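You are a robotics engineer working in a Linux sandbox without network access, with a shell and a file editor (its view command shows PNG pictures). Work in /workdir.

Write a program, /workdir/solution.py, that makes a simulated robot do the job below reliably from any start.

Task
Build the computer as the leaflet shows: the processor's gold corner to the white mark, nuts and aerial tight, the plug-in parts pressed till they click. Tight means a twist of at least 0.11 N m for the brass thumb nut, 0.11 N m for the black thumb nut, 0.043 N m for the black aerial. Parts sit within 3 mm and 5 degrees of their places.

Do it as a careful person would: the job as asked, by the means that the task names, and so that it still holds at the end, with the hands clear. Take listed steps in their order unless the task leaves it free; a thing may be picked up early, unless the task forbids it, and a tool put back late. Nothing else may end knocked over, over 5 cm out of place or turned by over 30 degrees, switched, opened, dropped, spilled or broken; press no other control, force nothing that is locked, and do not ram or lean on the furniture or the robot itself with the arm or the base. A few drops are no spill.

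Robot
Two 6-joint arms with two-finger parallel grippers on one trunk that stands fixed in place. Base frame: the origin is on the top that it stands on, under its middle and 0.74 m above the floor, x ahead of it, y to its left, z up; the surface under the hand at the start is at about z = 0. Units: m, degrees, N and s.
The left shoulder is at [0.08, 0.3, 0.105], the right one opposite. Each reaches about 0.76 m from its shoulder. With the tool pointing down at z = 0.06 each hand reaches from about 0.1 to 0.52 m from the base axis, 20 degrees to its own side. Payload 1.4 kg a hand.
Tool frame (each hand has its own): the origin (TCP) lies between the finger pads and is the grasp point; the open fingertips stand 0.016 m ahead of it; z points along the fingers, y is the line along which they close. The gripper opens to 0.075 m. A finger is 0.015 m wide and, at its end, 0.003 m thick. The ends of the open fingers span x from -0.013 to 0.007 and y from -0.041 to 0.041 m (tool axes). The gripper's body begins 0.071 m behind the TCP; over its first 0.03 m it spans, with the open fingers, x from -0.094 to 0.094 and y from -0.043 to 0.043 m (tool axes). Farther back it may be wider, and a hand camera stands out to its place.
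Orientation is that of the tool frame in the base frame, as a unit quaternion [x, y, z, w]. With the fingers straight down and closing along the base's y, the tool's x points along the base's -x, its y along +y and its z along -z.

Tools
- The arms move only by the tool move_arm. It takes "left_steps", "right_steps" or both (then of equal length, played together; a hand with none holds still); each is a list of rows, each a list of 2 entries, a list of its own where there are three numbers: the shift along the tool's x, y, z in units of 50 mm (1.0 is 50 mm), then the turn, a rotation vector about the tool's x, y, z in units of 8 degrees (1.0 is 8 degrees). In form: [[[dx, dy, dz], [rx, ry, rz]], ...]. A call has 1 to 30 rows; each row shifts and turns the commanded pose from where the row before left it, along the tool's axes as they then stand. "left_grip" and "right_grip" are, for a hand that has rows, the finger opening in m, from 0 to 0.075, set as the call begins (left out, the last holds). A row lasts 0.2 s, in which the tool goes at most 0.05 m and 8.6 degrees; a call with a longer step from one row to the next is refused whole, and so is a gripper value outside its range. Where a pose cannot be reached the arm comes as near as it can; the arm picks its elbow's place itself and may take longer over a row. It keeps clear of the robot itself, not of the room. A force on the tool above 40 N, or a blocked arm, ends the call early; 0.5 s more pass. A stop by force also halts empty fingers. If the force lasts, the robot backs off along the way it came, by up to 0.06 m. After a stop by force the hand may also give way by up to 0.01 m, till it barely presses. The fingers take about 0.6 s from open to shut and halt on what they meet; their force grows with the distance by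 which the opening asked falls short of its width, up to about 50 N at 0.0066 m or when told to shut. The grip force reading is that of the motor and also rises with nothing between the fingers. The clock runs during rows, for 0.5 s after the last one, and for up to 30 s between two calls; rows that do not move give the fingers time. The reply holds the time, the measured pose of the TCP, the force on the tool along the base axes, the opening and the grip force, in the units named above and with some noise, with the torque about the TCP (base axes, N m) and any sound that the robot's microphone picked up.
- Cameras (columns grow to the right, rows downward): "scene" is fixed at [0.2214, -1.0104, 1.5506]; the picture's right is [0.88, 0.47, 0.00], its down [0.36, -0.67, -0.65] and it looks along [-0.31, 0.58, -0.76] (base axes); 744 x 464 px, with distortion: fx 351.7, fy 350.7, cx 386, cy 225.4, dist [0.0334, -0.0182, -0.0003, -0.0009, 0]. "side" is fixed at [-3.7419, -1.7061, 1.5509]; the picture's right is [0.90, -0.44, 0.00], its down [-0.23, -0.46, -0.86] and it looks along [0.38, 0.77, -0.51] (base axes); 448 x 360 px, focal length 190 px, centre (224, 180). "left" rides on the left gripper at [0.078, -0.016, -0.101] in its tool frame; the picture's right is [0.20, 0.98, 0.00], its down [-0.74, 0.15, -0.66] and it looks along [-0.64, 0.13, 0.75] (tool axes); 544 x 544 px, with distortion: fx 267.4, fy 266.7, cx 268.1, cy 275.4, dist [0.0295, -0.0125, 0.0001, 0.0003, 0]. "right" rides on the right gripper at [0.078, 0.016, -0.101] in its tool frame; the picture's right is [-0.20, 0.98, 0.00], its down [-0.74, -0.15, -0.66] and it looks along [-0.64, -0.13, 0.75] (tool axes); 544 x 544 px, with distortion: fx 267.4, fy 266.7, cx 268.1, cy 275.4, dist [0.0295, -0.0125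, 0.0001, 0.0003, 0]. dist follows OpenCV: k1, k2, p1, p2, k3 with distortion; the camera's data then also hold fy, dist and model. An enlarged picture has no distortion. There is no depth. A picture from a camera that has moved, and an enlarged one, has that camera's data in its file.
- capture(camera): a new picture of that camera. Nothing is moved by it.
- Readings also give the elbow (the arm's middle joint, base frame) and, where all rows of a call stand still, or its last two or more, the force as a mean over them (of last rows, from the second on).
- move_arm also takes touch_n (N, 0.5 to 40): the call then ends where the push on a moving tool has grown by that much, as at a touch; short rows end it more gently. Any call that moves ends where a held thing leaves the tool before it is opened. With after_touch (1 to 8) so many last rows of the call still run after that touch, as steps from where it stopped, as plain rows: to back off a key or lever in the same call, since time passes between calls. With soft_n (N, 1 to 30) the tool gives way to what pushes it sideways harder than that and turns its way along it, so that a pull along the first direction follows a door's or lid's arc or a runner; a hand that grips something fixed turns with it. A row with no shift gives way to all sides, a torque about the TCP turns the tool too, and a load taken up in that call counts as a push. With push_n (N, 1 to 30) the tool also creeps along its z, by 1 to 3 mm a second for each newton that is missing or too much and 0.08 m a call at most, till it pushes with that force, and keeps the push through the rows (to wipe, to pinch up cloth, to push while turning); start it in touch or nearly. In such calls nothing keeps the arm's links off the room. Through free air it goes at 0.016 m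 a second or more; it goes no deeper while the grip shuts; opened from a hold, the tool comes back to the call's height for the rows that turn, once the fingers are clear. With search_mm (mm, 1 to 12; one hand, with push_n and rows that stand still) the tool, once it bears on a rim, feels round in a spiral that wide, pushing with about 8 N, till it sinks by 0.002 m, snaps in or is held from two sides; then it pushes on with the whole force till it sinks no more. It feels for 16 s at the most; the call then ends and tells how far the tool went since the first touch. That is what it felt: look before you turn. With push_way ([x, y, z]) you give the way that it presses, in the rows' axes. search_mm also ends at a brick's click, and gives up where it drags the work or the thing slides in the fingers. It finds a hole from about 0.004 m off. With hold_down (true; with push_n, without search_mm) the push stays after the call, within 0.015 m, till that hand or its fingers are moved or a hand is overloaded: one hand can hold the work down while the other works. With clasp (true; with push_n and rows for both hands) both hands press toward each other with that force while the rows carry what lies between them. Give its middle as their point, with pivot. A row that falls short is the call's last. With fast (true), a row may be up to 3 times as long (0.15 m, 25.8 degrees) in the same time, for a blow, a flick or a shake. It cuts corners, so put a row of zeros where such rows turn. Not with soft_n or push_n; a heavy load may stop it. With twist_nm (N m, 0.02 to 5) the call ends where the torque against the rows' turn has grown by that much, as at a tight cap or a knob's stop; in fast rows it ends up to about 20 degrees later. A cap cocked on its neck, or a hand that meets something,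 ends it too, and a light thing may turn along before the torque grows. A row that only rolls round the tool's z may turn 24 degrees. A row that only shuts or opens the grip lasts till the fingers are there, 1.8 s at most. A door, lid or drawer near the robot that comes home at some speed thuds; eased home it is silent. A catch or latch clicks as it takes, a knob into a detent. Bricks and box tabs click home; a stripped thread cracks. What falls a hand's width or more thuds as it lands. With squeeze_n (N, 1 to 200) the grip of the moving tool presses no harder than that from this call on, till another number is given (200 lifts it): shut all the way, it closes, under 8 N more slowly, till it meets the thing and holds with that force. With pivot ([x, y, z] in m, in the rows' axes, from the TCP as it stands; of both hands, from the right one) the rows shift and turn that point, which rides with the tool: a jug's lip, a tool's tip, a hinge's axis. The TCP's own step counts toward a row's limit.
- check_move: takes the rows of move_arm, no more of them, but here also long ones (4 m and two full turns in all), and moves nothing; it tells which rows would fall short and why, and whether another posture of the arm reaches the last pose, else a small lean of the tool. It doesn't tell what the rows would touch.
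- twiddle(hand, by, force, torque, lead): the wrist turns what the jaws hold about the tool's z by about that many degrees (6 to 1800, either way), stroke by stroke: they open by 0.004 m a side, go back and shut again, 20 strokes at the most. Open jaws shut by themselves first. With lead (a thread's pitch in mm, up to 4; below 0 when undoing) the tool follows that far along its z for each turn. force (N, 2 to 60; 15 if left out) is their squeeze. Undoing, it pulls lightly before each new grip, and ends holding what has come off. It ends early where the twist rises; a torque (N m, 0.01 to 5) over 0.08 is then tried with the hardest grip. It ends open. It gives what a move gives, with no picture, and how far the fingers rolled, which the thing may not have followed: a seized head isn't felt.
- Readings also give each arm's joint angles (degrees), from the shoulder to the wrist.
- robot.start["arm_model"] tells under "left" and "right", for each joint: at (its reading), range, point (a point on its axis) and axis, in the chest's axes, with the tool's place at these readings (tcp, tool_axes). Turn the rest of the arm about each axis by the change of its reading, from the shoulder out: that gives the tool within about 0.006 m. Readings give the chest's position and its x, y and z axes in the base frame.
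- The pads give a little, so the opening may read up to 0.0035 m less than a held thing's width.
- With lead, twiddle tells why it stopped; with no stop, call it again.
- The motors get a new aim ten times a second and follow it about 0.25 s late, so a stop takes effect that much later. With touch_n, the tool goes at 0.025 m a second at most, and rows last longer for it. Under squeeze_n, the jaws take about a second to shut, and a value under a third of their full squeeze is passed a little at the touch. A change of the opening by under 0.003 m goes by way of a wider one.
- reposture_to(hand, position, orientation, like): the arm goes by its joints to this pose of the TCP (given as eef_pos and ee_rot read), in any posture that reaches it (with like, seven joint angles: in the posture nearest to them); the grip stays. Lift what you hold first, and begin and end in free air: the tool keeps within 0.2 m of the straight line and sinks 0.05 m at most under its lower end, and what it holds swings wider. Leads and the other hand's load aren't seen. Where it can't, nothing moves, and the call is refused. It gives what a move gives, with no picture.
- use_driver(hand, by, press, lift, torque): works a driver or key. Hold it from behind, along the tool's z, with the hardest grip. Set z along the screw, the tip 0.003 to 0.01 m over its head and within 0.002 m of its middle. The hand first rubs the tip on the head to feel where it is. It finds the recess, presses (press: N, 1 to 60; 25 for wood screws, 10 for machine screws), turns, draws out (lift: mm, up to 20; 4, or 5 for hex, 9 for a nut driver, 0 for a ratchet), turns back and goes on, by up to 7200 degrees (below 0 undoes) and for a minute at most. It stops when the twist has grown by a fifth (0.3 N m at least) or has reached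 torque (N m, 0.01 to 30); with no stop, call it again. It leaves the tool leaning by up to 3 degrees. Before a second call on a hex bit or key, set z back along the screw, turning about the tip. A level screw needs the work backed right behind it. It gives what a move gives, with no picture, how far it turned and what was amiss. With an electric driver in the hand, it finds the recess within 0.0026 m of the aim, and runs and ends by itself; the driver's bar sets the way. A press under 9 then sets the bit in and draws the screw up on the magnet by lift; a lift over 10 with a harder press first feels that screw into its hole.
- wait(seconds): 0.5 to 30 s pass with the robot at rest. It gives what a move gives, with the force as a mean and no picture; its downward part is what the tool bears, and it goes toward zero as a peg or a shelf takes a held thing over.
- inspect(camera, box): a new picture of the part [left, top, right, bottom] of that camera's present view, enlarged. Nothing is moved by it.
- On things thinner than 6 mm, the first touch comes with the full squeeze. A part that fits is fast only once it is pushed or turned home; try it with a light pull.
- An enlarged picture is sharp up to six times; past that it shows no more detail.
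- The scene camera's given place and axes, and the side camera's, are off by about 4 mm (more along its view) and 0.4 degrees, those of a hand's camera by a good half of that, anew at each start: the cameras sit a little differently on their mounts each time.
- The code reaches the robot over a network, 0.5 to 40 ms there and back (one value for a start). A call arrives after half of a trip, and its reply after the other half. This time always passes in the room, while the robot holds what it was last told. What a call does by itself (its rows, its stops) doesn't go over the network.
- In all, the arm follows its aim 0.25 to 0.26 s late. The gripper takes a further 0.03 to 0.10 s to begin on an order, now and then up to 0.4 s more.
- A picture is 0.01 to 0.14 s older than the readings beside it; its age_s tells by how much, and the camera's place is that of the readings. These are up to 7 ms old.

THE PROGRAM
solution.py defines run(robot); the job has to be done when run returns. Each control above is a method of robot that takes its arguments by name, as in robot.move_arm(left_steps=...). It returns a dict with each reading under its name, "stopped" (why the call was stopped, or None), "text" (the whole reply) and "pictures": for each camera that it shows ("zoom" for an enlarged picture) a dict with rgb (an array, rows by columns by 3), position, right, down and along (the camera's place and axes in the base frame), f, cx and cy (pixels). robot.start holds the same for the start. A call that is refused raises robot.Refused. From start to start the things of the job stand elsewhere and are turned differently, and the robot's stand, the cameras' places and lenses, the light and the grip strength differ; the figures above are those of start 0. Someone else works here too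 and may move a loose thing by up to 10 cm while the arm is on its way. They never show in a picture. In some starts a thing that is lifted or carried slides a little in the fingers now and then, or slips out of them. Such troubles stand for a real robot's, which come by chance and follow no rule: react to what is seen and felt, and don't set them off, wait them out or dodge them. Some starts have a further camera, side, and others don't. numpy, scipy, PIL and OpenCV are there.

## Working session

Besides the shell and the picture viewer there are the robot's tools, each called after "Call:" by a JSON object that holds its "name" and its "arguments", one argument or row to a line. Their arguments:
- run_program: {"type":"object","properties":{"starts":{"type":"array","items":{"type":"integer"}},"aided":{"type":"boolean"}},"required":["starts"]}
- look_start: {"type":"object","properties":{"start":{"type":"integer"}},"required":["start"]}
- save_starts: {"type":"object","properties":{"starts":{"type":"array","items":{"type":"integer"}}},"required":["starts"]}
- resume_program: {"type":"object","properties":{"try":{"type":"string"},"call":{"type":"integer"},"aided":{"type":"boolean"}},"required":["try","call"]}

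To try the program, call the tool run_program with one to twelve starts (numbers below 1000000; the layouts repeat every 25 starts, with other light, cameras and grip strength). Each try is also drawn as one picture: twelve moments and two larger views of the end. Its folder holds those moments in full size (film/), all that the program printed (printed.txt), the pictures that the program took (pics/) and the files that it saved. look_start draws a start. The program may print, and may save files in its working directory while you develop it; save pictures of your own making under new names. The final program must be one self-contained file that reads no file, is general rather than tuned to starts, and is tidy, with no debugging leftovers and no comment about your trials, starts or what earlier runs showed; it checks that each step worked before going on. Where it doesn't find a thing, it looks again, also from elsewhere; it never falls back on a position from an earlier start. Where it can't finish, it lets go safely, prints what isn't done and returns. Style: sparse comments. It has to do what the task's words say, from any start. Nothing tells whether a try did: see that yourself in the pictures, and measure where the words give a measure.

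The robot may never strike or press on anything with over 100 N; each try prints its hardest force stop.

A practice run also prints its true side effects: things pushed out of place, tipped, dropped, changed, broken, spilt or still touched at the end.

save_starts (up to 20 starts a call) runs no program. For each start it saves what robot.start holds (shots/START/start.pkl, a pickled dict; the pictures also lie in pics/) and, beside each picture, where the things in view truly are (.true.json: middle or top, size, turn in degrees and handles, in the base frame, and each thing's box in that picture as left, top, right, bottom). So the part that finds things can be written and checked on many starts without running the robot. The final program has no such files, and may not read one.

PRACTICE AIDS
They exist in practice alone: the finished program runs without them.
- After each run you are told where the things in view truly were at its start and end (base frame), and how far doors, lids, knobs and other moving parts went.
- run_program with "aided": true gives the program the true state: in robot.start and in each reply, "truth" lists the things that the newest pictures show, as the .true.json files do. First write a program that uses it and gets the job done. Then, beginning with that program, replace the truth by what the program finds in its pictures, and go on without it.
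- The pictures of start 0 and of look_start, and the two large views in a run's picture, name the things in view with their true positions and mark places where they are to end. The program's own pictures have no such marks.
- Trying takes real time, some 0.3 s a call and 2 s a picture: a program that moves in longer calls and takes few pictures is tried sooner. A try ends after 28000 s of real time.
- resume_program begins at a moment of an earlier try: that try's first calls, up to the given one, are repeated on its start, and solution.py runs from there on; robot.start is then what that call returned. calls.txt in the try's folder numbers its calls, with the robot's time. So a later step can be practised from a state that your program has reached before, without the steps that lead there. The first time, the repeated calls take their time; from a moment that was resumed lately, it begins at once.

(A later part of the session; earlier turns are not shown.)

Call:
{"name": "run_program", "arguments": {
  "starts": [112,113,114,115,116,117,118,119,120,121,122,123],
  "aided": true
}}

```text
start 112: the program ran to its end; ended at 1589 s after 1127 calls; force stops 0; side effects: none; picture: runs/036_start112/film.png
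truly, at the start (base frame, m): main board middle [0.42, 0.273, 0.05], turned -96.0 degrees; processor middle [0.322, 0.465, 0.018], turned 4.0 degrees; heat sink middle [0.187, 0.239, 0.02], turned 2.0 degrees; power supply middle [0.197, -0.159, 0.023], turned -6.0 degrees; memory stick middle [0.415, -0.226, 0.025], turned -83.0 degrees; disk drive middle [0.493, -0.321, 0.058], turned -83.0 degrees; black thumb nut middle [0.29, -0.287, 0.008], turned -82.0 degrees; memory stick middle [0.419, -0.261, 0.025], turned -83.0 degrees; disk drive middle [0.451, -0.326, 0.058], turned -83.0 degrees; cooling fan middle [0.271, 0.386, 0.008], turned -95.0 degrees; network card middle [0.404, -0.331, 0.039], turned -83.0 degrees; orange boot stick middle [0.361, -0.311, 0.034], turned -83.0 degrees; black aerial middle [0.367, -0.36, 0.058], turned -83.0 degrees; board rest middle [0.42, 0.273, 0.011], turned -96.0 degrees; parts stand middle [0.423, -0.291, 0.013], turned -83.0 degrees; pink block middle [0.322, 0.465, 0.008], turned -86.0 degrees
truly, at the end (base frame, m): main board middle [0.35, 0.056, 0.046], turned -90.0 degrees; heat sink middle [0.351, 0.084, 0.048], turned 89.0 degrees; power supply middle [0.392, -0.098, 0.032], turned -90.0 degrees; brass thumb nut middle [0.427, -0.022, 0.027], turned 73.0 degrees; black thumb nut middle [0.307, 0.084, 0.068], turned -53.0 degrees; memory stick middle [0.354, 0.026, 0.037], turned -90.0 degrees; disk drive middle [0.27, -0.098, 0.059], turned -90.0 degrees; brass thumb nut middle [0.273, 0.132, 0.027], turned 10.0 degrees; black thumb nut middle [0.393, 0.084, 0.068], turned -173.0 degrees; memory stick middle [0.354, 0.001, 0.037], turned -90.0 degrees; disk drive middle [0.308, -0.098, 0.059], turned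 -90.0 degrees; cooling fan middle [0.351, 0.084, 0.069], turned 180.0 degrees; network card middle [0.268, 0.063, 0.051], turned -90.0 degrees; orange boot stick middle [0.423, 0.086, 0.069], turned -89.0 degrees; black aerial middle [0.422, 0.054, 0.098], turned -40.0 degrees; pink block middle [0.322, 0.465, 0.008], turned -86.0 degrees
The computer is built.

start 113: the program ran to its end; ended at 700 s after 481 calls; force stops 0; side effects: none; picture: runs/036_start113/film.png
truly, at the start (base frame, m): main board middle [0.424, 0.255, 0.05], turned -92.0 degrees; processor middle [0.375, 0.437, 0.018], turned -9.0 degrees; power supply middle [0.199, -0.226, 0.023], turned 26.0 degrees; memory stick middle [0.397, -0.236, 0.025], turned -73.0 degrees; disk drive middle [0.49, -0.317, 0.058], turned -73.0 degrees; black thumb nut middle [0.374, -0.449, 0.008], turned -61.0 degrees; memory stick middle [0.407, -0.271, 0.025], turned -73.0 degrees; disk drive middle [0.45, -0.329, 0.058], turned -73.0 degrees; cooling fan middle [0.283, 0.269, 0.008], turned -94.0 degrees; network card middle [0.404, -0.342, 0.039], turned -73.0 degrees; orange boot stick middle [0.358, -0.33, 0.034], turned -73.0 degrees; black aerial middle [0.373, -0.378, 0.058], turned -73.0 degrees; parts stand middle [0.416, -0.3, 0.013], turned -73.0 degrees; board rest middle [0.424, 0.255, 0.011], turned -92.0 degrees; pink block middle [0.375, 0.437, 0.008], turned -99.0 degrees; computer frame middle [0.35, 0.0, 0.016], turned -90.0 degrees
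truly, at the end (base frame, m): main board middle [0.351, 0.055, 0.046], turned -90.0 degrees; processor middle [0.351, 0.083, 0.027], turned -90.0 degrees; power supply middle [0.199, -0.226, 0.023], turned 26.0 degrees; brass thumb nut middle [0.427, -0.022, 0.027], turned 108.0 degrees; memory stick middle [0.397, -0.236, 0.025], turned -73.0 degrees; disk drive middle [0.49, -0.317, 0.058], turned -73.0 degrees; brass thumb nut middle [0.273, 0.132, 0.027], turned -32.0 degrees; black thumb nut middle [0.374, -0.449, 0.008], turned -61.0 degrees; memory stick middle [0.407, -0.271, 0.025], turned -73.0 degrees; disk drive middle [0.45, -0.329, 0.058], turned -73.0 degrees; network card middle [0.404, -0.342, 0.039], turned -73.0 degrees; orange boot stick middle [0.358, -0.33, 0.034], turned -73.0 degrees; black aerial middle [0.373, -0.378, 0.058], turned -73.0 degrees; parts stand middle [0.416, -0.3, 0.013], turned -73.0 degrees; board rest middle [0.424, 0.254, 0.011], turned -92.0 degrees
Trying again, as the main board slipped out of the fingers.
Trying again, as the processor does not sit right.
Trying again, as the fingers missed the processor.
Trying again, as the fingers missed the processor.
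Trying again, as the fingers missed the processor.
Stopped, as the fingers missed the processor. Not done: processor, heat sink, far black nut, near black nut, tightening the far black nut, power supply, fan, first memory stick, second memory stick, first disk, second disk, network card, boot stick, aerial.

start 114: the program ran to its end; ended at 1713 s after 1228 calls; force stops 0; side effects: none; picture: runs/036_start114/film.png
truly, at the start (base frame, m): main board middle [0.416, 0.276, 0.05], turned -98.0 degrees; processor middle [0.325, 0.447, 0.018], turned -36.0 degrees; heat sink middle [0.129, 0.119, 0.02], turned -30.0 degrees; memory stick middle [0.451, -0.258, 0.025], turned -100.0 degrees; disk drive middle [0.498, -0.372, 0.058], turned -100.0 degrees; black thumb nut middle [0.279, -0.354, 0.008], turned -117.0 degrees; memory stick middle [0.444, -0.294, 0.025], turned -100.0 degrees; disk drive middle [0.457, -0.365, 0.058], turned -100.0 degrees; network card middle [0.41, -0.356, 0.039], turned -100.0 degrees; orange boot stick middle [0.374, -0.324, 0.034], turned -100.0 degrees; black aerial middle [0.366, -0.374, 0.058], turned -100.0 degrees; board rest middle [0.416, 0.276, 0.011], turned -98.0 degrees; parts stand middle [0.439, -0.323, 0.013], turned -100.0 degrees; pink block middle [0.325, 0.447, 0.008], turned -126.0 degrees; computer frame middle [0.35, 0.0, 0.016], turned -90.0 degrees; masking tape middle [0.66, 0.5, 0.013], turned -90.0 degrees
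truly, at the end (base frame, m): main board middle [0.351, 0.055, 0.046], turned -90.0 degrees; heat sink middle [0.351, 0.084, 0.048], turned 89.0 degrees; power supply middle [0.393, -0.099, 0.032], turned -90.0 degrees; brass thumb nut middle [0.427, -0.022, 0.027], turned 133.0 degrees; black thumb nut middle [0.308, 0.083, 0.068], turned -72.0 degrees; disk drive middle [0.27, -0.098, 0.059], turned -90.0 degrees; brass thumb nut middle [0.273, 0.132, 0.027], turned -74.0 degrees; black thumb nut middle [0.394, 0.083, 0.068], turned -178.0 degrees; cooling fan middle [0.351, 0.084, 0.069], turned -180.0 degrees; network card middle [0.268, 0.062, 0.051], turned -90.0 degrees; orange boot stick middle [0.423, 0.085, 0.069], turned -90.0 degrees; black aerial middle [0.423, 0.053, 0.098], turned -25.0 degrees; pink block middle [0.325, 0.447, 0.008], turned -126.0 degrees; parts stand middle [0.438, -0.323, 0.013], turned -100.0 degrees; board rest middle [0.416, 0.276, 0.011], turned -98.0 degrees
The computer is built.

start 115: the program ran to its end; ended at 1899 s after 1403 calls; force stops 2, the hardest at 40 N; side effects: none; picture: runs/036_start115/film.png
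truly, at the start (base frame, m): main board middle [0.426, 0.278, 0.05], turned -98.0 degrees; processor middle [0.419, 0.46, 0.018], turned 10.0 degrees; heat sink middle [0.221, 0.226, 0.02], turned 31.0 degrees; memory stick middle [0.42, -0.24, 0.025], turned -98.0 degrees; disk drive middle [0.47, -0.353, 0.058], turned -98.0 degrees; memory stick middle [0.414, -0.276, 0.025], turned -98.0 degrees; disk drive middle [0.428, -0.347, 0.058], turned -98.0 degrees; cooling fan middle [0.257, 0.371, 0.008], turned -64.0 degrees; network card middle [0.381, -0.339, 0.039], turned -98.0 degrees; orange boot stick middle [0.345, -0.308, 0.034], turned -98.0 degrees; black aerial middle [0.338, -0.358, 0.058], turned -98.0 degrees; board rest middle [0.426, 0.278, 0.011], turned -98.0 degrees; parts stand middle [0.41, -0.306, 0.013], turned -98.0 degrees; pink block middle [0.419, 0.46, 0.008], turned -80.0 degrees; computer frame middle [0.35, 0.0, 0.016], turned -90.0 degrees; masking tape middle [0.66, 0.5, 0.013], turned -90.0 degrees
truly, at the end (base frame, m): main board middle [0.351, 0.056, 0.046], turned -90.0 degrees; heat sink middle [0.352, 0.084, 0.048], turned 89.0 degrees; power supply middle [0.392, -0.098, 0.032], turned -90.0 degrees; brass thumb nut middle [0.273, 0.132, 0.027], turned -129.0 degrees; black thumb nut middle [0.394, 0.084, 0.068], turned -168.0 degrees; memory stick middle [0.355, 0.026, 0.037], turned -90.0 degrees; disk drive middle [0.27, -0.098, 0.059], turned -90.0 degrees; brass thumb nut middle [0.427, -0.022, 0.027], turned 134.0 degrees; black thumb nut middle [0.308, 0.084, 0.068], turned 10.0 degrees; disk drive middle [0.308, -0.098, 0.059], turned -90.0 degrees; cooling fan middle [0.352, 0.084, 0.069], turned -90.0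 degrees; network card middle [0.268, 0.063, 0.051], turned -90.0 degrees; orange boot stick middle [0.423, 0.086, 0.07], turned -90.0 degrees; black aerial middle [0.423, 0.054, 0.098], turned 5.0 degrees; pink block middle [0.419, 0.46, 0.008], turned -80.0 degrees; parts stand middle [0.409, -0.306, 0.013], turned -98.0 degrees
Trying again, as the right arm was stopped.
Trying again, as there is nothing on the stud.
The computer is built.

start 116: the program ran to its end; ended at 703 s after 491 calls; force stops 0; side effects: none; picture: runs/036_start116/film.png
truly, at the start (base frame, m): main board middle [0.404, 0.273, 0.05], turned -85.0 degrees; processor middle [0.362, 0.448, 0.018], turned -18.0 degrees; heat sink middle [0.177, 0.153, 0.02], turned -29.0 degrees; power supply middle [0.155, -0.099, 0.023], turned -3.0 degrees; memory stick middle [0.41, -0.212, 0.025], turned -86.0 degrees; disk drive middle [0.483, -0.311, 0.058], turned -86.0 degrees; memory stick middle [0.413, -0.248, 0.025], turned -86.0 degrees; disk drive middle [0.441, -0.314, 0.058], turned -86.0 degrees; cooling fan middle [0.224, 0.36, 0.008], turned -81.0 degrees; network card middle [0.394, -0.316, 0.039], turned -86.0 degrees; orange boot stick middle [0.352, -0.294, 0.034], turned -86.0 degrees; black aerial middle [0.355, -0.344, 0.058], turned -86.0 degrees; board rest middle [0.404, 0.273, 0.011], turned -85.0 degrees; parts stand middle [0.415, -0.278, 0.013], turned -86.0 degrees; pink block middle [0.362, 0.448, 0.008], turned -108.0 degrees; computer frame middle [0.35, 0.0, 0.016], turned -90.0 degrees
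truly, at the end (base frame, m): main board middle [0.351, 0.056, 0.046], turned -90.0 degrees; processor middle [0.35, 0.084, 0.027], turned -90.0 degrees; heat sink middle [0.177, 0.153, 0.02], turned -29.0 degrees; power supply middle [0.155, -0.099, 0.023], turned -3.0 degrees; brass thumb nut middle [0.273, 0.132, 0.027], turned 136.0 degrees; disk drive middle [0.483, -0.311, 0.058], turned -86.0 degrees; brass thumb nut middle [0.427, -0.022, 0.027], turned -92.0 degrees; black thumb nut middle [0.267, -0.381, 0.008], turned -67.0 degrees; disk drive middle [0.441, -0.314, 0.058], turned -86.0 degrees; cooling fan middle [0.224, 0.36, 0.008], turned -81.0 degrees; network card middle [0.394, -0.316, 0.039], turned -86.0 degrees; orange boot stick middle [0.352, -0.294, 0.034], turned -86.0 degrees; black aerial middle [0.355, -0.344, 0.058], turned -86.0 degrees; board rest middle [0.404, 0.273, 0.011], turned -85.0 degrees; parts stand middle [0.415, -0.278, 0.013], turned -86.0 degrees
Trying again, as the processor does not sit right.
Trying again, as the processor does not sit right.
Trying again, as the processor does not sit right.
Trying again, as the fingers missed the processor.
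Stopped, as the fingers missed the processor. Not done: processor, heat sink, far black nut, near black nut, tightening the far black nut, power supply, fan, first memory stick, second memory stick, first disk, second disk, network card, boot stick, aerial.

start 117: the program ran to its end; ended at 1672 s after 1188 calls; force stops 0; side effects: none; picture: runs/036_start117/film.png
truly, at the start (base frame, m): main board middle [0.434, 0.28, 0.05], turned -89.0 degrees; processor middle [0.384, 0.434, 0.018], turned 11.0 degrees; heat sink middle [0.254, 0.235, 0.02], turned 22.0 degrees; memory stick middle [0.417, -0.233, 0.025], turned -98.0 degrees; disk drive middle [0.469, -0.345, 0.058], turned -98.0 degrees; black thumb nut middle [0.278, -0.356, 0.008], turned -59.0 degrees; memory stick middle [0.413, -0.269, 0.025], turned -98.0 degrees; disk drive middle [0.427, -0.339, 0.058], turned -98.0 degrees; cooling fan middle [0.248, 0.351, 0.008], turned -97.0 degrees; network card middle [0.38, -0.332, 0.039], turned -98.0 degrees; orange boot stick middle [0.344, -0.302, 0.034], turned -98.0 degrees; black aerial middle [0.337, -0.351, 0.058], turned -98.0 degrees; board rest middle [0.434, 0.28, 0.011], turned -89.0 degrees; parts stand middle [0.409, -0.298, 0.013], turned -98.0 degrees; pink block middle [0.384, 0.434, 0.008], turned -79.0 degrees; computer frame middle [0.35, 0.0, 0.016], turned -90.0 degrees
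truly, at the end (base frame, m): main board middle [0.351, 0.056, 0.046], turned -90.0 degrees; heat sink middle [0.351, 0.084, 0.048], turned 89.0 degrees; power supply middle [0.393, -0.099, 0.032], turned -90.0 degrees; brass thumb nut middle [0.273, 0.132, 0.027], turned -138.0 degrees; black thumb nut middle [0.308, 0.084, 0.068], turned -8.0 degrees; disk drive middle [0.27, -0.098, 0.059], turned -90.0 degrees; brass thumb nut middle [0.427, -0.022, 0.027], turned 92.0 degrees; black thumb nut middle [0.394, 0.084, 0.068], turned -13.0 degrees; disk drive middle [0.308, -0.098, 0.059], turned -90.0 degrees; cooling fan middle [0.351, 0.084, 0.069], turned -90.0 degrees; network card middle [0.268, 0.063, 0.051], turned -90.0 degrees; orange boot stick middle [0.423, 0.086, 0.069], turned -89.0 degrees; black aerial middle [0.423, 0.054, 0.098], turned 5.0 degrees; pink block middle [0.384, 0.434, 0.008], turned -79.0 degrees; parts stand middle [0.408, -0.299, 0.013], turned -98.0 degrees; board rest middle [0.434, 0.28, 0.011], turned -89.0 degrees
The computer is built.

start 118: the program ran to its end; ended at 1662 s after 1200 calls; force stops 0; side effects: none; picture: runs/036_start118/film.png
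truly, at the start (base frame, m): main board middle [0.424, 0.261, 0.05], turned -91.0 degrees; processor middle [0.339, 0.463, 0.018], turned -11.0 degrees; heat sink middle [0.168, 0.206, 0.02], turned -16.0 degrees; power supply middle [0.188, -0.176, 0.023], turned 5.0 degrees; memory stick middle [0.434, -0.21, 0.025], turned -97.0 degrees; disk drive middle [0.486, -0.322, 0.058], turned -97.0 degrees; brass thumb nut middle [0.347, -0.422, 0.008], turned -63.0 degrees; memory stick middle [0.429, -0.246, 0.025], turned -97.0 degrees; disk drive middle [0.445, -0.316, 0.058], turned -97.0 degrees; cooling fan middle [0.217, 0.334, 0.008], turned -98.0 degrees; network card middle [0.397, -0.309, 0.039], turned -97.0 degrees; orange boot stick middle [0.361, -0.28, 0.034], turned -97.0 degrees; black aerial middle [0.354, -0.329, 0.058], turned -97.0 degrees; parts stand middle [0.426, -0.276, 0.013], turned -97.0 degrees; board rest middle [0.424, 0.261, 0.011], turned -91.0 degrees; pink block middle [0.339, 0.463, 0.008], turned -101.0 degrees
truly, at the end (base frame, m): main board middle [0.35, 0.054, 0.046], turned -90.0 degrees; heat sink middle [0.35, 0.083, 0.048], turned 89.0 degrees; power supply middle [0.392, -0.098, 0.032], turned -90.0 degrees; brass thumb nut middle [0.427, -0.022, 0.027], turned -138.0 degrees; black thumb nut middle [0.307, 0.082, 0.068], turned 121.0 degrees; brass thumb nut middle [0.273, 0.132, 0.027], turned -22.0 degrees; black thumb nut middle [0.393, 0.082, 0.068], turned -142.0 degrees; cooling fan middle [0.35, 0.083, 0.069], turned 0.0 degrees; network card middle [0.268, 0.061, 0.051], turned -90.0 degrees; orange boot stick middle [0.423, 0.084, 0.069], turned -90.0 degrees; black aerial middle [0.422, 0.052, 0.098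], turned -11.0 degrees; parts stand middle [0.425, -0.275, 0.013], turned -97.0 degrees; board rest middle [0.424, 0.261, 0.011], turned -91.0 degrees
The computer is built.

start 119: the program ran to its end; ended at 1632 s after 1156 calls; force stops 0; side effects: none; picture: runs/036_start119/film.png
truly, at the start (base frame, m): main board middle [0.424, 0.266, 0.05], turned -91.0 degrees; processor middle [0.453, 0.452, 0.018], turned 37.0 degrees; power supply middle [0.136, -0.131, 0.023], turned 19.0 degrees; memory stick middle [0.426, -0.217, 0.025], turned -100.0 degrees; disk drive middle [0.473, -0.33, 0.058], turned -100.0 degrees; memory stick middle [0.42, -0.252, 0.025], turned -100.0 degrees; disk drive middle [0.432, -0.323, 0.058], turned -100.0 degrees; cooling fan middle [0.267, 0.329, 0.008], turned -82.0 degrees; network card middle [0.385, -0.314, 0.039], turned -100.0 degrees; orange boot stick middle [0.35, -0.282, 0.034], turned -100.0 degrees; black aerial middle [0.341, -0.332, 0.058], turned -100.0 degrees; board rest middle [0.424, 0.266, 0.011], turned -91.0 degrees; parts stand middle [0.415, -0.282, 0.013], turned -100.0 degrees; pink block middle [0.453, 0.452, 0.008], turned -53.0 degrees; computer frame middle [0.35, 0.0, 0.016], turned -90.0 degrees; masking tape middle [0.66, 0.5, 0.013], turned -90.0 degrees
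truly, at the end (base frame, m): main board middle [0.35, 0.056, 0.046], turned -90.0 degrees; heat sink middle [0.351, 0.084, 0.048], turned 90.0 degrees; power supply middle [0.393, -0.098, 0.032], turned -90.0 degrees; brass thumb nut middle [0.427, -0.022, 0.027], turned -103.0 degrees; black thumb nut middle [0.393, 0.084, 0.068], turned 176.0 degrees; memory stick middle [0.354, 0.026, 0.037], turned -90.0 degrees; brass thumb nut middle [0.273, 0.132, 0.027], turned 53.0 degrees; black thumb nut middle [0.307, 0.083, 0.068], turned 5.0 degrees; disk drive middle [0.308, -0.098, 0.059], turned -90.0 degrees; cooling fan middle [0.351, 0.084, 0.069], turned -90.0 degrees; network card middle [0.268, 0.062, 0.051], turned -90.0 degrees; orange boot stick middle [0.423, 0.086, 0.069], turned -89.0 degrees; black aerial middle [0.422, 0.054, 0.098], turned -25.0 degrees; pink block middle [0.453, 0.452, 0.008], turned -53.0 degrees; parts stand middle [0.413, -0.282, 0.013], turned -100.0 degrees; board rest middle [0.424, 0.266, 0.011], turned -91.0 degrees
The computer is built.

start 120: the program ran to its end; ended at 1771 s after 1248 calls; force stops 0; side effects: none; picture: runs/036_start120/film.png
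truly, at the start (base frame, m): main board middle [0.425, 0.266, 0.05], turned -87.0 degrees; processor middle [0.395, 0.455, 0.018], turned -9.0 degrees; heat sink middle [0.277, 0.257, 0.02], turned -7.0 degrees; power supply middle [0.158, -0.211, 0.023], turned 12.0 degrees; memory stick middle [0.419, -0.23, 0.025], turned -100.0 degrees; disk drive middle [0.467, -0.343, 0.058], turned -100.0 degrees; memory stick middle [0.413, -0.265, 0.025], turned -100.0 degrees; disk drive middle [0.425, -0.336, 0.058], turned -100.0 degrees; cooling fan middle [0.192, 0.387, 0.008], turned -77.0 degrees; network card middle [0.378, -0.327, 0.039], turned -100.0 degrees; orange boot stick middle [0.343, -0.296, 0.034], turned -100.0 degrees; black aerial middle [0.334, -0.345, 0.058], turned -100.0 degrees; parts stand middle [0.408, -0.295, 0.013], turned -100.0 degrees; board rest middle [0.425, 0.266, 0.011], turned -87.0 degrees; pink block middle [0.395, 0.455, 0.008], turned -99.0 degrees; leaflet middle [0.637, 0.118, 0.133], turned -89.0 degrees
truly, at the end (base frame, m): main board middle [0.35, 0.056, 0.046], turned -90.0 degrees; heat sink middle [0.351, 0.084, 0.048], turned 90.0 degrees; power supply middle [0.392, -0.098, 0.032], turned -90.0 degrees; brass thumb nut middle [0.427, -0.022, 0.027], turned -96.0 degrees; black thumb nut middle [0.393, 0.084, 0.068], turned 170.0 degrees; brass thumb nut middle [0.273, 0.132, 0.027], turned -180.0 degrees; black thumb nut middle [0.307, 0.084, 0.068], turned -157.0 degrees; disk drive middle [0.308, -0.098, 0.059], turned -90.0 degrees; cooling fan middle [0.351, 0.084, 0.069], turned 180.0 degrees; network card middle [0.267, 0.063, 0.051], turned -90.0 degrees; orange boot stick middle [0.422, 0.086,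 0.069], turned -90.0 degrees; black aerial middle [0.422, 0.054, 0.098], turned -56.0 degrees; pink block middle [0.395, 0.455, 0.008], turned -99.0 degrees; parts stand middle [0.407, -0.295, 0.013], turned -100.0 degrees; board rest middle [0.425, 0.266, 0.011], turned -87.0 degrees
Trying again, as the power supply slipped out of the fingers.
The computer is built.

start 121: the program ran to its end; ended at 1590 s after 1130 calls; force stops 0; side effects: none; picture: runs/036_start121/film.png
truly, at the start (base frame, m): main board middle [0.427, 0.265, 0.05], turned -88.0 degrees; processor middle [0.454, 0.456, 0.018], turned -28.0 degrees; power supply middle [0.191, -0.107, 0.023], turned -1.0 degrees; black thumb nut middle [0.303, -0.29, 0.008], turned -63.0 degrees; memory stick middle [0.433, -0.255, 0.025], turned -87.0 degrees; disk drive middle [0.504, -0.355, 0.058], turned -87.0 degrees; memory stick middle [0.435, -0.291, 0.025], turned -87.0 degrees; disk drive middle [0.463, -0.357, 0.058], turned -87.0 degrees; cooling fan middle [0.187, 0.377, 0.008], turned -88.0 degrees; network card middle [0.415, -0.359, 0.039], turned -87.0 degrees; orange boot stick middle [0.373, -0.336, 0.034], turned -87.0 degrees; black aerial middle [0.376, -0.386, 0.058], turned -87.0 degrees; board rest middle [0.427, 0.265, 0.011], turned -88.0 degrees; parts stand middle [0.436, -0.321, 0.013], turned -87.0 degrees; pink block middle [0.454, 0.456, 0.008], turned -118.0 degrees; computer frame middle [0.35, 0.0, 0.016], turned -90.0 degrees
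truly, at the end (base frame, m): main board middle [0.35, 0.056, 0.046], turned -90.0 degrees; heat sink middle [0.351, 0.084, 0.048], turned 90.0 degrees; power supply middle [0.393, -0.098, 0.032], turned -90.0 degrees; brass thumb nut middle [0.427, -0.022, 0.027], turned -6.0 degrees; black thumb nut middle [0.393, 0.084, 0.068], turned -124.0 degrees; disk drive middle [0.27, -0.098, 0.059], turned -89.0 degrees; brass thumb nut middle [0.273, 0.132, 0.027], turned -118.0 degrees; black thumb nut middle [0.307, 0.083, 0.068], turned 1.0 degrees; disk drive middle [0.308, -0.098, 0.059], turned -90.0 degrees; cooling fan middle [0.351, 0.084, 0.069], turned -180.0 degrees; orange boot stick middle [0.423, 0.086, 0.069], turned -89.0 degrees; black aerial middle [0.422, 0.054, 0.098], turned 5.0 degrees; parts stand middle [0.436, -0.321, 0.013], turned -87.0 degrees; pink block middle [0.454, 0.456, 0.008], turned -118.0 degrees; board rest middle [0.427, 0.265, 0.011], turned -88.0 degrees
Trying again, as the brass nut slipped out of the fingers.
The computer is built.

start 122: the program ran to its end; ended at 1794 s after 1369 calls; force stops 0; side effects: none; picture: runs/036_start122/film.png
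truly, at the start (base frame, m): main board middle [0.437, 0.274, 0.05], turned -86.0 degrees; processor middle [0.306, 0.467, 0.018], turned 11.0 degrees; heat sink middle [0.178, 0.166, 0.02], turned 8.0 degrees; power supply middle [0.189, -0.244, 0.023], turned -24.0 degrees; memory stick middle [0.427, -0.21, 0.025], turned -97.0 degrees; disk drive middle [0.479, -0.321, 0.058], turned -97.0 degrees; brass thumb nut middle [0.161, -0.416, 0.008], turned -59.0 degrees; black thumb nut middle [0.267, -0.325, 0.008], turned -82.0 degrees; memory stick middle [0.422, -0.245, 0.025], turned -97.0 degrees; disk drive middle [0.437, -0.316, 0.058], turned -97.0 degrees; cooling fan middle [0.255, 0.36, 0.008], turned -99.0 degrees; network card middle [0.39, -0.309, 0.039], turned -97.0 degrees; orange boot stick middle [0.353, -0.279, 0.034], turned -97.0 degrees; black aerial middle [0.347, -0.328, 0.058], turned -97.0 degrees; parts stand middle [0.418, -0.275, 0.013], turned -97.0 degrees; pink block middle [0.306, 0.467, 0.008], turned -79.0 degrees
truly, at the end (base frame, m): main board middle [0.35, 0.056, 0.046], turned -90.0 degrees; heat sink middle [0.351, 0.084, 0.048], turned 90.0 degrees; power supply middle [0.391, -0.098, 0.032], turned -90.0 degrees; brass thumb nut middle [0.273, 0.132, 0.027], turned 43.0 degrees; black thumb nut middle [0.393, 0.084, 0.068], turned -178.0 degrees; memory stick middle [0.354, 0.026, 0.037], turned -90.0 degrees; disk drive middle [0.27, -0.098, 0.059], turned -90.0 degrees; brass thumb nut middle [0.427, -0.022, 0.027], turned 146.0 degrees; black thumb nut middle [0.307, 0.084, 0.068], turned -10.0 degrees; memory stick middle [0.354, 0.001, 0.037], turned -90.0 degrees; disk drive middle [0.308, -0.098, 0.059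], turned -90.0 degrees; cooling fan middle [0.351, 0.084, 0.069], turned -90.0 degrees; network card middle [0.268, 0.063, 0.051], turned -90.0 degrees; orange boot stick middle [0.423, 0.086, 0.07], turned -90.0 degrees; black aerial middle [0.422, 0.054, 0.098], turned -56.0 degrees; pink block middle [0.306, 0.467, 0.008], turned -79.0 degrees
Trying again, as the processor does not sit right.
Trying again, as the processor does not sit right.
Trying again, as the processor does not sit right.
The computer is built.

start 123: the program ran to its end; ended at 620 s after 430 calls; force stops 0; side effects: none; picture: runs/036_start123/film.png
truly, at the start (base frame, m): main board middle [0.414, 0.273, 0.05], turned -79.0 degrees; processor middle [0.422, 0.461, 0.018], turned -14.0 degrees; heat sink middle [0.182, 0.198, 0.02], turned -8.0 degrees; power supply middle [0.139, -0.142, 0.023], turned 14.0 degrees; black thumb nut middle [0.299, -0.316, 0.008], turned -124.0 degrees; memory stick middle [0.422, -0.24, 0.025], turned -85.0 degrees; disk drive middle [0.497, -0.337, 0.058], turned -85.0 degrees; black thumb nut middle [0.302, -0.267, 0.008], turned -52.0 degrees; memory stick middle [0.425, -0.275, 0.025], turned -85.0 degrees; disk drive middle [0.455, -0.341, 0.058], turned -85.0 degrees; cooling fan middle [0.314, 0.417, 0.008], turned -92.0 degrees; network card middle [0.408, -0.344, 0.039], turned -85.0 degrees; orange boot stick middle [0.365, -0.323, 0.034], turned -85.0 degrees; black aerial middle [0.37, -0.373, 0.058], turned -85.0 degrees; parts stand middle [0.428, -0.305, 0.013], turned -85.0 degrees; pink block middle [0.422, 0.461, 0.008], turned -104.0 degrees
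truly, at the end (base frame, m): main board middle [0.35, 0.056, 0.046], turned -90.0 degrees; processor middle [0.35, 0.083, 0.027], turned -91.0 degrees; heat sink middle [0.182, 0.198, 0.02], turned -8.0 degrees; power supply middle [0.139, -0.142, 0.023], turned 14.0 degrees; black thumb nut middle [0.299, -0.316, 0.008], turned -124.0 degrees; memory stick middle [0.422, -0.24, 0.025], turned -85.0 degrees; disk drive middle [0.497, -0.337, 0.058], turned -85.0 degrees; brass thumb nut middle [0.273, 0.132, 0.027], turned 131.0 degrees; black thumb nut middle [0.302, -0.267, 0.008], turned -52.0 degrees; memory stick middle [0.425, -0.275, 0.025], turned -85.0 degrees; disk drive middle [0.455, -0.341, 0.058], turned -85.0 degrees; cooling fan middle [0.314, 0.417, 0.008], turned -92.0 degrees; network card middle [0.408, -0.344, 0.039], turned -85.0 degrees; orange boot stick middle [0.365, -0.323, 0.034], turned -85.0 degrees; black aerial middle [0.37, -0.373, 0.058], turned -85.0 degrees; parts stand middle [0.428, -0.305, 0.013], turned -85.0 degrees
Trying again, as the processor does not sit right.
Trying again, as the fingers missed the processor.
Trying again, as the fingers missed the processor.
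Trying again, as the fingers missed the processor.
Stopped, as the fingers missed the processor. Not done: processor, heat sink, far black nut, near black nut, tightening the far black nut, power supply, fan, first memory stick, second memory stick, first disk, second disk, network card, boot stick, aerial.
```

```bash
cd /workdir; cp -r src src_bak_0810; for n in 112 113 114 115 116 117 118 119 120 121 122 123; do echo "== $n"; W=150 dev/lg 036_start$n "processor" | grep -E -A1 "check" | grep -v "^--" | head -8; done
```

```text
== 112
[383] check processor 0.75 (0.59 0.11 -1.08 0.38 -2.31 -0.54)
[383] TRUE  (351 84 27) yaw -91.0 tilt 0 (25 29) 
[388] check processor 0.84 (0.8 0.16 -1.55 0.05 -0.89 -0.87)
[388] TRUE  (351 84 27) yaw -91.0 tilt 0 (25 29) 
[431] check heat sink 0.76 (-0.72 0.95 0.58 -0.02 -0.14 -0.26)
[431] TRUE  (350 84 49) yaw 90.0 tilt 0 (29 68) 
[542] check black nut 0.65 (0.03 0.74 -0.22 -0.19 -0.04 0)
[542] TRUE  (393 84 68) yaw -148.0 tilt 0 (61 76) 
== 113
[393] check processor 0.77 (0.45 0.42 -0.91 0.29 -2.33 -0.19)
[393] TRUE  (351 83 27) yaw -90.0 tilt 0 (25 29) 
[398] check processor 0.85 (0.46 0.41 -1.31 0.06 -2.23 -0.37)
[398] TRUE  (351 83 27) yaw -90.0 tilt 0 (25 29) 
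== 114
[392] check processor 0.7 (0.23 0.64 -0.79 -0.28 -1.14 -0.32)
[392] TRUE  (350 84 27) yaw -90.0 tilt 0 (25 29) 
[436] check heat sink 0.72 (-0.06 0.13 0.72 -0.14 -0.1 0.15)
[436] TRUE  (351 83 49) yaw 90.0 tilt 0 (29 68) 
[601] check black nut 0.68 (0.04 0.38 -0.19 -0.12 0.02 0)
[601] TRUE  (394 83 68) yaw -164.0 tilt 0 (61 76) 
[690] check black nut 0.64 (0.07 0.63 -0.63 -0.12 -0.02 0)
[690] TRUE  (308 83 68) yaw -72.0 tilt 0 (61 76) 
== 115
[389] check processor 0.6 (0.88 0.31 -0.63 -0.03 -1.34 -0.13)
[389] TRUE  (351 84 27) yaw -90.0 tilt 0 (25 29) 
[432] check heat sink 0.72 (0.18 -0.29 0.86 0.02 -0.16 -0.44)
[432] TRUE  (351 83 49) yaw 89.0 tilt 0 (29 68) 
[828] check black nut 0.65 (-0.03 0.73 -0.4 -0.12 -0.05 0)
[828] TRUE  (394 84 68) yaw -148.0 tilt 0 (61 76) 
[909] check black nut 0.75 (0.3 0.3 -0.29 -0.11 -0.04 0)
[909] TRUE  (308 84 68) yaw 10.0 tilt 0 (61 76) 
== 116
[340] check processor 0.78 (0.45 -0.1 -1.01 0.54 -2.25 -0.08)
[340] TRUE  (351 83 27) yaw -90.0 tilt 0 (25 29) 
[345] check processor 0.83 (0.47 -0.02 -1.49 0.29 -2.38 -0.15)
[345] TRUE  (351 83 27) yaw -90.0 tilt 0 (25 29) 
[391] check processor 0.76 (0.21 -0.05 -1 0.53 -2.3 0)
[391] TRUE  (350 83 27) yaw -90.0 tilt 0 (25 29) 
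[396] check processor 0.83 (0.22 -0.05 -1.54 0.11 -2.29 -0.18)
[396] TRUE  (350 83 27) yaw -90.0 tilt 0 (25 29) 
== 117
[351] check processor 0.8 (0.4 0.38 -0.62 0.28 -2.56 -0.29)
[351] TRUE  (351 84 27) yaw -90.0 tilt 0 (25 29) 
[356] check processor 0.81 (0.47 0.46 -0.97 0.51 -1.52 -0.63)
[356] TRUE  (351 84 27) yaw -90.0 tilt 0 (25 29) 
[399] check heat sink 0.71 (-0.72 0.2 0.95 -0.01 -0.02 -0.28)
[399] TRUE  (350 84 49) yaw 90.0 tilt 0 (29 68) 
[554] check black nut 0.74 (-0.13 0.38 -0.1 -0.12 0.05 0)
[554] TRUE  (394 84 68) yaw 12.0 tilt 0 (61 76) 
== 118
[352] check processor 0.81 (0.15 -0.06 -0.81 0.26 -2.45 0.22)
[352] TRUE  (350 82 27) yaw -90.0 tilt 0 (25 29) 
[357] check processor 0.86 (0.18 -0.01 -1.12 0.2 -1.27 -0.2)
[357] TRUE  (350 82 27) yaw -90.0 tilt 0 (25 29) 
[400] check heat sink 0.73 (0.46 -0.13 0.73 0.03 -0.09 0.12)
[400] TRUE  (351 82 49) yaw 90.0 tilt 0 (29 68) 
[607] check black nut 0.63 (0.28 0.32 -0.17 -0.13 0.06 0)
[607] TRUE  (393 82 68) yaw -131.0 tilt 0 (61 76) 
== 119
[348] check processor 0.8 (0.63 0.03 -0.81 0.41 -2.39 -0.28)
[348] TRUE  (351 83 27) yaw -90.0 tilt 0 (25 29) 
[353] check processor 0.85 (0.59 0.12 -1.15 0.2 -2.18 -0.46)
[353] TRUE  (351 83 27) yaw -90.0 tilt 0 (25 29) 
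[438] check heat sink 0.64 (-0.18 -0.09 0.61 -0.13 -0.14 0.01)
[438] TRUE  (350 83 49) yaw 90.0 tilt 0 (29 68) 
[585] check black nut 0.67 (0.41 0.53 -0.27 -0.13 0.05 0)
[585] TRUE  (394 84 68) yaw -172.0 tilt 0 (61 76) 
== 120
[452] check processor 0.72 (0.31 0.15 -0.84 -0.15 -1.06 0.45)
[452] TRUE  (350 84 27) yaw -90.0 tilt 0 (25 29) 
[496] check heat sink 0.7 (-0.34 1.11 0.5 -0.09 -0.05 -0.04)
[496] TRUE  (350 85 49) yaw 90.0 tilt 0 (29 68) 
[610] check black nut 0.55 (0.38 0.68 -0.41 -0.09 0.03 0)
[610] TRUE  (393 84 68) yaw -170.0 tilt 0 (61 76) 
[699] check black nut 0.7 (0.31 0.81 -0.52 -0.17 0.07 0)
[699] TRUE  (307 84 68) yaw -157.0 tilt 0 (61 76) 
== 121
[403] check processor 0.61 (0.71 0.46 -1.03 -0.13 -1.05 -0.25)
[403] TRUE  (351 84 27) yaw -90.0 tilt 0 (25 29) 
[446] check heat sink 0.71 (-0.2 1.07 0.52 -0.02 -0.06 -0.05)
[446] TRUE  (350 84 49) yaw 90.0 tilt 0 (29 68) 
[567] check black nut 0.67 (0.52 0.89 -0.66 -0.16 0.11 0)
[567] TRUE  (393 84 68) yaw -111.0 tilt 0 (61 76) 
[665] check black nut 0.69 (0.16 0.4 -0.39 -0.17 0.09 0)
[665] TRUE  (307 83 68) yaw 1.0 tilt 0 (61 76) 
== 122
[341] check processor 0.76 (0.63 -0.06 -1.06 0.22 -2.35 0.17)
[341] TRUE  (350 83 27) yaw -90.0 tilt 0 (25 29) 
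[346] check processor 0.81 (0.58 -0.02 -1.67 0 -2.41 0.04)
[346] TRUE  (350 83 27) yaw -90.0 tilt 0 (25 29) 
[392] check processor 0.78 (0.72 -0.17 -1.17 0.19 -2.33 -0.01)
[392] TRUE  (350 83 27) yaw -90.0 tilt 0 (25 29) 
[397] check processor 0.81 (0.6 -0.15 -1.61 0.12 -2.29 -0.09)
[397] TRUE  (350 83 27) yaw -90.0 tilt 0 (25 29) 
== 123
[340] check processor 0.75 (0.37 0.05 -0.98 0.41 -2.28 -0.54)
[340] TRUE  (350 83 27) yaw -91.0 tilt 0 (25 29) 
[345] check processor 0.82 (0.46 0.06 -1.64 0.07 -2.47 -0.71)
[345] TRUE  (350 83 27) yaw -91.0 tilt 0 (25 29) 
```

```bash
cd /workdir && grep -n "def processor_shape" -A22 src/c_things.py; sed -n 1,200p dev/u.py | grep -E "^def |^    \"\"\"" ; cat dev/b_cpu.py
```

```text
93:def processor_shape():
94-    shape = Shape(1.2).rect(0, 0, 38, 38, 1.5).solid(0, 0, 38, 38, 0, 1.5).rect(0, 0, 35.4, 35.4, 4.1).solid(0, 0, 35.4, 35.4, 0, 4.1)
95-    shape.spacing = 0.6
96-    shape.tinted(GREY, GREEN).loop([(-2.6, 17.35, 4.4), (-17.35, 2.6, 4.4), (-17.35, 17.35, 4.4)])
97-    return shape.painted("warm", -13.5, 13.5, 5, 5, 4.4).painted("plain", 5, -5, 20, 20, 4.4)
98-
99-
100-def sink_shape():
101-    shape = Shape(1.5, 180).box(0, 0, 56, 56, 3.4, 32).solid(0, 0, 40, 40, 0, 3).tinted(GREY).painted("plain", 0, 0, 50, 50, 32)
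102-    for x in (-1, 1):
103-        shape.rect(x * 40.45, 0, 24.9, 21.4, 32).solid(x * 40.45, 0, 24.9, 21.4, 28, 32).circle(x * 43, 0, 2.95, 32)
104-        for y in (-1, 1):
105-            shape.flanks(x * 23.5, y * 23.5, 1.65, 1.65, 33, 38)
106-    return shape
107-
108-
109-def fan_shape():
110-    shape = Shape(1.5, 90).box(0, 0, 55.9, 55.9, 0.4, 15).circle(0, 0, 26.1, 15).circle(0, 0, 10.4, 15)
111-    for x, y, z in itertools.product((-23.4, 23.4), (-23.4, 23.4), (0.4, 15)):
112-        shape.circle(x, y, 2.1, z)
113-    return shape.tinted(GREY).painted("plain", 0, 0, 50, 50, 15)
114-
115-
def load(run):
def show(ims,out='a',cols=3,labels=None,scale=1,gamma=1):
def camT(c): return pose(c['position'],Rotation.from_matrix(np.array([c['right'],c['down'],c['along']]).T).as_matrix())
def V(e): return View(e['cam'],camT(e['cam']))
def draw(v,items,k=1,gamma=.8,crop=None):
def rectify(v,place,z,x0,x1,y0,y1,k=6,grid=10,axes='xy',gamma=.7):
def truth(e,name,n=0):
def tw(t): return np.r_[t[:3]/MM,t[3:]/DEG].round(2)
def tri(obs):
def visible(v,shape,place,others=()):
def bundle(make,par,groups,fixed=(),reaches=(2,1.2,.8,.5,.3,0,0),sig=2.0,arg=False,quiet=False):
    """groups: dicts with views, place, anchor, prior, others(optional, relative to place)"""
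def loadv(run):
def find(L,name,n=0):
def pairs(L,tag):
def stream(path):
def rundir(run): return sorted(glob.glob(f'/workdir/runs/{run}'))[-1]
def calls(run): return stream(rundir(run)+'/calls.pkl')
def kept(run): return stream(rundir(run)+'/keep.pkl')
def loadc(run):
def groups_for(tag,name,S,runs=(1,4,20),n=0,off=np.eye(4),prior=(2,2,1.5,.25,.25,2)):
def layout(n):
def picmap(run):
def views(run, only=None):
def tp(t): return tw(np.r_[t[:3, 3], rotvec(t)])
def note(*a): print(*[np.round(x, 2).tolist() if isinstance(x, (np.ndarray, float)) else x for x in a])
def overlay(v,names=None,k=1):
def peek(run,cs=None,last=6,names=None,raw=False,out='a',cols=3,scale=1,gamma=.8):
def track(run,side):
from u import *
import re
def seated():
    G=[]
    for r in runs('022_*')+runs('035_*')+runs('020_*'):
        L=open(rundir(r)+'/log.txt').read()
        for m in re.finditer(r'\[(\d+)\] check processor.*\n.*TRUE  \((\d+) (\d+) 27\)',L):
            c=int(m[1]); vs=aviews(r,[c-1,c]); B=placeof(vs[1],'main board'); P=B@at(0,28,5.4)
            G.append(dict(views=[vs[1]],wide=vs[0],board=B,place=P,anchor=P,prior=spread(.5,.5,.15,.1,.1,1),others=[(SHAPES['main board'],raised(B,-1))],run=r))
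    return G
def blocked():
    G=[]
    for r in runs('022_*')+runs('035_*')+runs('020_*'):
        a=tagged(r,'processor','spot')
        if a:
            v=aviews(r,a[:1])[0]; P=placeof(v,'processor'); ray=unit(P[:3,3]-v.camera[:3,3]); P=pose(ray*(0.016-P[2,3])/ray[2])@P
            if fit_edges([v],SHAPES['processor'],P,spread(2,2,2,.3,.3,2),2).merit>.4: G.append(dict(views=[v],place=P,anchor=P,prior=spread(5,5,1.5,.3,.3,2),run=r))
    return G
def helds():
    G=[]
    for r in runs('035_*')+runs('022_*')+runs('020_*'):
        for b in tagged(r,'processor','held')[1:2]:
            w,v=aviews(r,[b-1,b]); P=placeof(v,'processor'); B=placeof(v,'main board')
            tc=[t for t in v.truth if 'processor' in t['name']][0]; tb=[t for t in w.truth if 'main board' in t['name']][0]
            true=np.r_[(np.array(tc['centre'])-tb['centre'])[:2]/MM+.3,tc['centre'][2]/MM-19.6-2]
            P=pose(apply(B,true*MM),P[:3,:3])
            G.append(dict(views=[v],place=P,anchor=P,prior=spread(.5,.5,.5,.3,.3,1),others=[(SHAPES['main board'],B)],run=r))
    return G
```

```bash
cd /workdir && cat src/d_vision.py | sed -n 1,175p
```

```text
# ---------------------------------------------------------------- vision

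NOISE = 1.5
SCATTER = np.vstack([np.zeros(6), np.random.default_rng(0).normal(size=(199, 6))])


class View:
    """One picture, freed of distortion, with the camera's pose."""

    def __init__(self, picture, camera):
        self.camera, self.arm, self.joints = camera, None, None
        self.focal = np.array([picture["f"], picture.get("fy", picture["f"])], float)
        self.centre = np.array([picture["cx"], picture["cy"]], float)
        self.rgb = np.ascontiguousarray(picture["rgb"])
        if "dist" in picture:
            matrix = np.array([[self.focal[0], 0, self.centre[0]], [0, self.focal[1], self.centre[1]], [0, 0, 1]])
            maps = cv2.initUndistortRectifyMap(matrix, np.asarray(picture["dist"], float), None, matrix,
                                               self.rgb.shape[1::-1], cv2.CV_32FC1)
            self.rgb = cv2.remap(self.rgb, *maps, cv2.INTER_CUBIC, borderMode=cv2.BORDER_REPLICATE)
        self.image = cv2.GaussianBlur(self.rgb.astype(np.float32), (0, 0), 0.7)
        self.clear = np.zeros(self.rgb.shape[:2], np.uint8)
        self.clear[4:-4, 4:-4] = 1

    def mask_hand(self, mount, opening):
        hand = np.zeros_like(self.clear)
        for block in finger_blocks(opening):
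            cv2.fillConvexPoly(hand, cv2.convexHull(self.pixels(apply(inv(mount), block)).astype(np.int32)), 1)
        hand[max(0, int(self.centre[1] + 0.36 * self.focal[1])):] = 1
        size = 2 * int(3 + self.focal[0] / 200) + 1
        self.clear[cv2.dilate(hand, cv2.getStructuringElement(cv2.MORPH_ELLIPSE, (size, size))) > 0] = 0

    def pixels(self, local):
        return local[..., :2] / np.maximum(local[..., 2:], 0.005) * self.focal + self.centre

    def project(self, points):
        return self.pixels(apply(inv(self.camera), points))

    def shows(self, pixels):
        x = np.clip(pixels[..., 0], 0, self.clear.shape[1] - 1).astype(int)
        y = np.clip(pixels[..., 1], 0, self.clear.shape[0] - 1).astype(int)
        return self.clear[y, x] > 0

    def outline(self, shape, place, others=()):
        """The shape's edge points that are in sight, with their tangents, in its own frame."""
        eye = (inv(place) @ self.camera)[:3, 3]
        points = shape.edges(eye)
        keep = np.flatnonzero(self.shows(self.project(apply(place, points))))
        keep = keep[~shape.hides(eye, points[keep], -0.04 * MM)]
        for other in others:
            into = inv(other.place) @ place
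            keep = keep[~other.shape.hides(apply(into, eye), apply(into, points[keep]), 0.4 * MM)]
        return points[keep], shape.tangents[keep]

    def detail(self, shape, place, others):
        """How wholly and how steeply the view shows a thing, from 0 to 1."""
        eye = (inv(place) @ self.camera)[:3, 3]
        facing = np.sum(~shape.hides(eye, shape.edges(eye), -0.04 * MM))
        return (len(self.outline(shape, place, others)[0]) / max(facing, 1)) ** 2 * unit(eye)[2]

    def normals(self, place, points, tangents):
        pixels = self.project(apply(place, points))
        along = unit(self.project(apply(place, points + tangents * 1e-4)) - pixels)
        return pixels, along[:, ::-1] * [-1, 1]

    def steps(self, pixels, normals, reach, count=6):
        """The strongest steps in colour along each normal: their offsets and weights."""
        offsets = np.arange(-reach - 2, reach + 3)
        grid = pixels[:, None] + offsets[:, None] * normals[:, None]
        along = (normals[:, ::-1] * [-1, 1])[:, None]
        profile = sum(cv2.remap(self.image, (grid + k * along).astype(np.float32), None, cv2.INTER_LINEAR,
                                borderMode=cv2.BORDER_REPLICATE) for k in (-3, -1.5, 0, 1.5, 3)) / 5
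        slope = np.linalg.norm(profile[:, 2:] - profile[:, :-2], axis=2)
        before, here, after = slope[:, :-2], slope[:, 1:-1], slope[:, 2:]
        contrast = here / (6 + 0.05 * profile[:, 2:-2].mean(2))
        weight = np.where((here > before) & (here >= after), np.clip(contrast - 0.6, 0, None), 0)
        weight = weight / (weight + 1) * here / (cv2.dilate(here, np.ones((1, 7))) + 1e-6)
        where = offsets[2:-2] + 0.5 * (before - after) / np.minimum(before + after - 2 * here, -1e-6)
        best = np.argsort(-weight, axis=1)[:, :count]
        weight = np.take_along_axis(weight, best, 1)
        return np.where(weight > 0, np.take_along_axis(where, best, 1), 0), weight

    def jacobian(self, place, points, normals):
        """How the edge points move along their normals as the thing is nudged."""
        into = inv(self.camera) @ place
        local = apply(into, points)
        flat = normals * self.focal / local[:, 2:]
        pull = np.c_[flat, -(flat * local[:, :2]).sum(1) / local[:, 2]] @ into[:3, :3]
        return np.c_[pull, np.cross(points, pull)]


class Fit:
    """A fitted pose with its information matrix; of count edge points, share were found, merit more than by chance."""

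    def __init__(self, place, info=np.zeros((6, 6)), count=0, share=0.0, merit=0.0):
        self.place, self.info, self.count, self.share, self.merit, self.view = place, info, count, share, merit, None


def match(offsets, weights, moved, width):
    """Each edge point's likely offset among its candidates, and the trust in it."""
    likely = weights * np.exp(-0.5 * ((offsets - moved[..., None]) / width[:, None]).astype(np.float32).clip(-8, 8) ** 2)
    total = likely.sum(-1)
    return (likely * offsets).sum(-1) / (total + 1e-12), total / (total + 0.15)


def anneal(edges, prior, back, twists, shrinks):
    """Draws each of the twists toward the edges under ever narrower gates; returns them, the best first."""
    offsets, weights, jacobian, span = edges
    for shrink in shrinks:
        aim, trust = match(offsets, weights, twists @ jacobian.T, np.maximum(span * shrink, 0.8))
        weighted = jacobian.T * trust[:, None] / NOISE ** 2
        twists = np.linalg.solve(weighted @ jacobian + prior, weighted @ aim[..., None] + (prior @ back)[:, None])[..., 0]
    cost = ((twists - back) @ prior * (twists - back)).sum(1)
    return twists[np.argsort(cost / 250 - trust.mean(1))]


def fit_edges(views, shape, place, prior, reach, others=(), anchor=None):
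    """Moves a shape from place onto the edges in the views, looking up to reach (mm) aside."""
    anchor = place if anchor is None else anchor
    for scale in (1.0, 0.3, 0.0):
        parts = []
        for view in views:
            points, tangents = view.outline(shape, place, others)
            if len(points) > 3:
                pixels, normals = view.normals(place, points, tangents)
                depth = np.median(apply(inv(view.camera) @ place, points)[:, 2])
                span = float(np.clip(scale * reach * MM * view.focal[0] / depth, 2.5, 60))
                parts.append((*view.steps(pixels, normals, int(span) + 2), view.jacobian(place, points, normals),
                              np.full(len(points), span)))
        if not parts:
            return Fit(place)
        edges = offsets, weights, jacobian, span = [np.concatenate(part) for part in zip(*parts)]
        back, twists = twist_between(place, anchor), np.zeros((1, 6))
        if scale:
            scaled = jacobian / span[:, None]
            twists = SCATTER[:int(200 * scale)] @ np.linalg.inv(np.linalg.cholesky(prior + 9 * scaled.T @ scaled / len(span)))
            some = [part[::1 + len(span) // 150] for part in edges]
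            twists = anneal(some, prior, back, twists, (0.2, 0.15, 0.1))[:16]
        twist = anneal(edges, prior, back, twists, (0.1, 0.07, 0.05, 0.04, 0.03))[0]
        place = nudged(place, twist)
    trust = match(offsets, weights, jacobian @ twist + np.array([[0], [-3.2], [3.2]]), np.full(len(span), 0.8))[1]
    found = np.mean(trust > 0.4, axis=1)
    return Fit(place, (jacobian.T * trust[0]) @ jacobian / NOISE ** 2, len(span), found[0], found[0] - 0.4 * (found[1] + found[2]))


def is_warm(colours):
    return colours[..., 0] > 1.3 * colours[..., 2] + 4


def colour_share(view, shape, place):
    """How much of the shape's worst patch has the colour that it should."""
    worst = 1.0
    for colour, points in shape.paint:
        pixels = view.project(apply(place, points))
        pixels = pixels[view.shows(pixels) & ~shape.hides((inv(place) @ view.camera)[:3, 3], points, -0.1 * MM)].astype(int)
        seen = view.image[pixels[:, 1], pixels[:, 0]]
        bright = is_warm(seen) | (seen[:, 0] > 160)
        if len(seen):
            worst = min(worst, {"warm": bright, "plain": ~is_warm(seen), "dark": ~bright}[colour].mean())
    return worst


def evidence(views, height, corner, cell, size):
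    """Maps of a level plane: the strength of edges in eight directions, then the warm colour."""
    maps = np.zeros((9, *size), np.float32)
    for view in views:
        into, drop = inv(view.camera), view.camera[2, 3] - height
        plane = np.c_[into[:3, 1] * cell / 2, into[:3, 0] * cell / 2, apply(into, np.r_[corner - cell / 4, height])]
        warp = np.array([[view.focal[0], 0, view.centre[0]], [0, view.focal[1], view.centre[1]], [0, 0, 1]]) @ plane
        blurred = cv2.GaussianBlur(view.image, (0, 0), 0.2 * cell * view.focal[0] / max(drop, 0.05))
        flat = cv2.warpPerspective(np.dstack([blurred, view.clear.astype(np.float32)]), warp, (2 * size[1], 2 * size[0]),
                                   flags=cv2.INTER_LINEAR | cv2.WARP_INVERSE_MAP)
        flat = cv2.resize(flat, size[::-1], interpolation=cv2.INTER_AREA)
        x, y = np.ogrid[:size[0], :size[1]]
```

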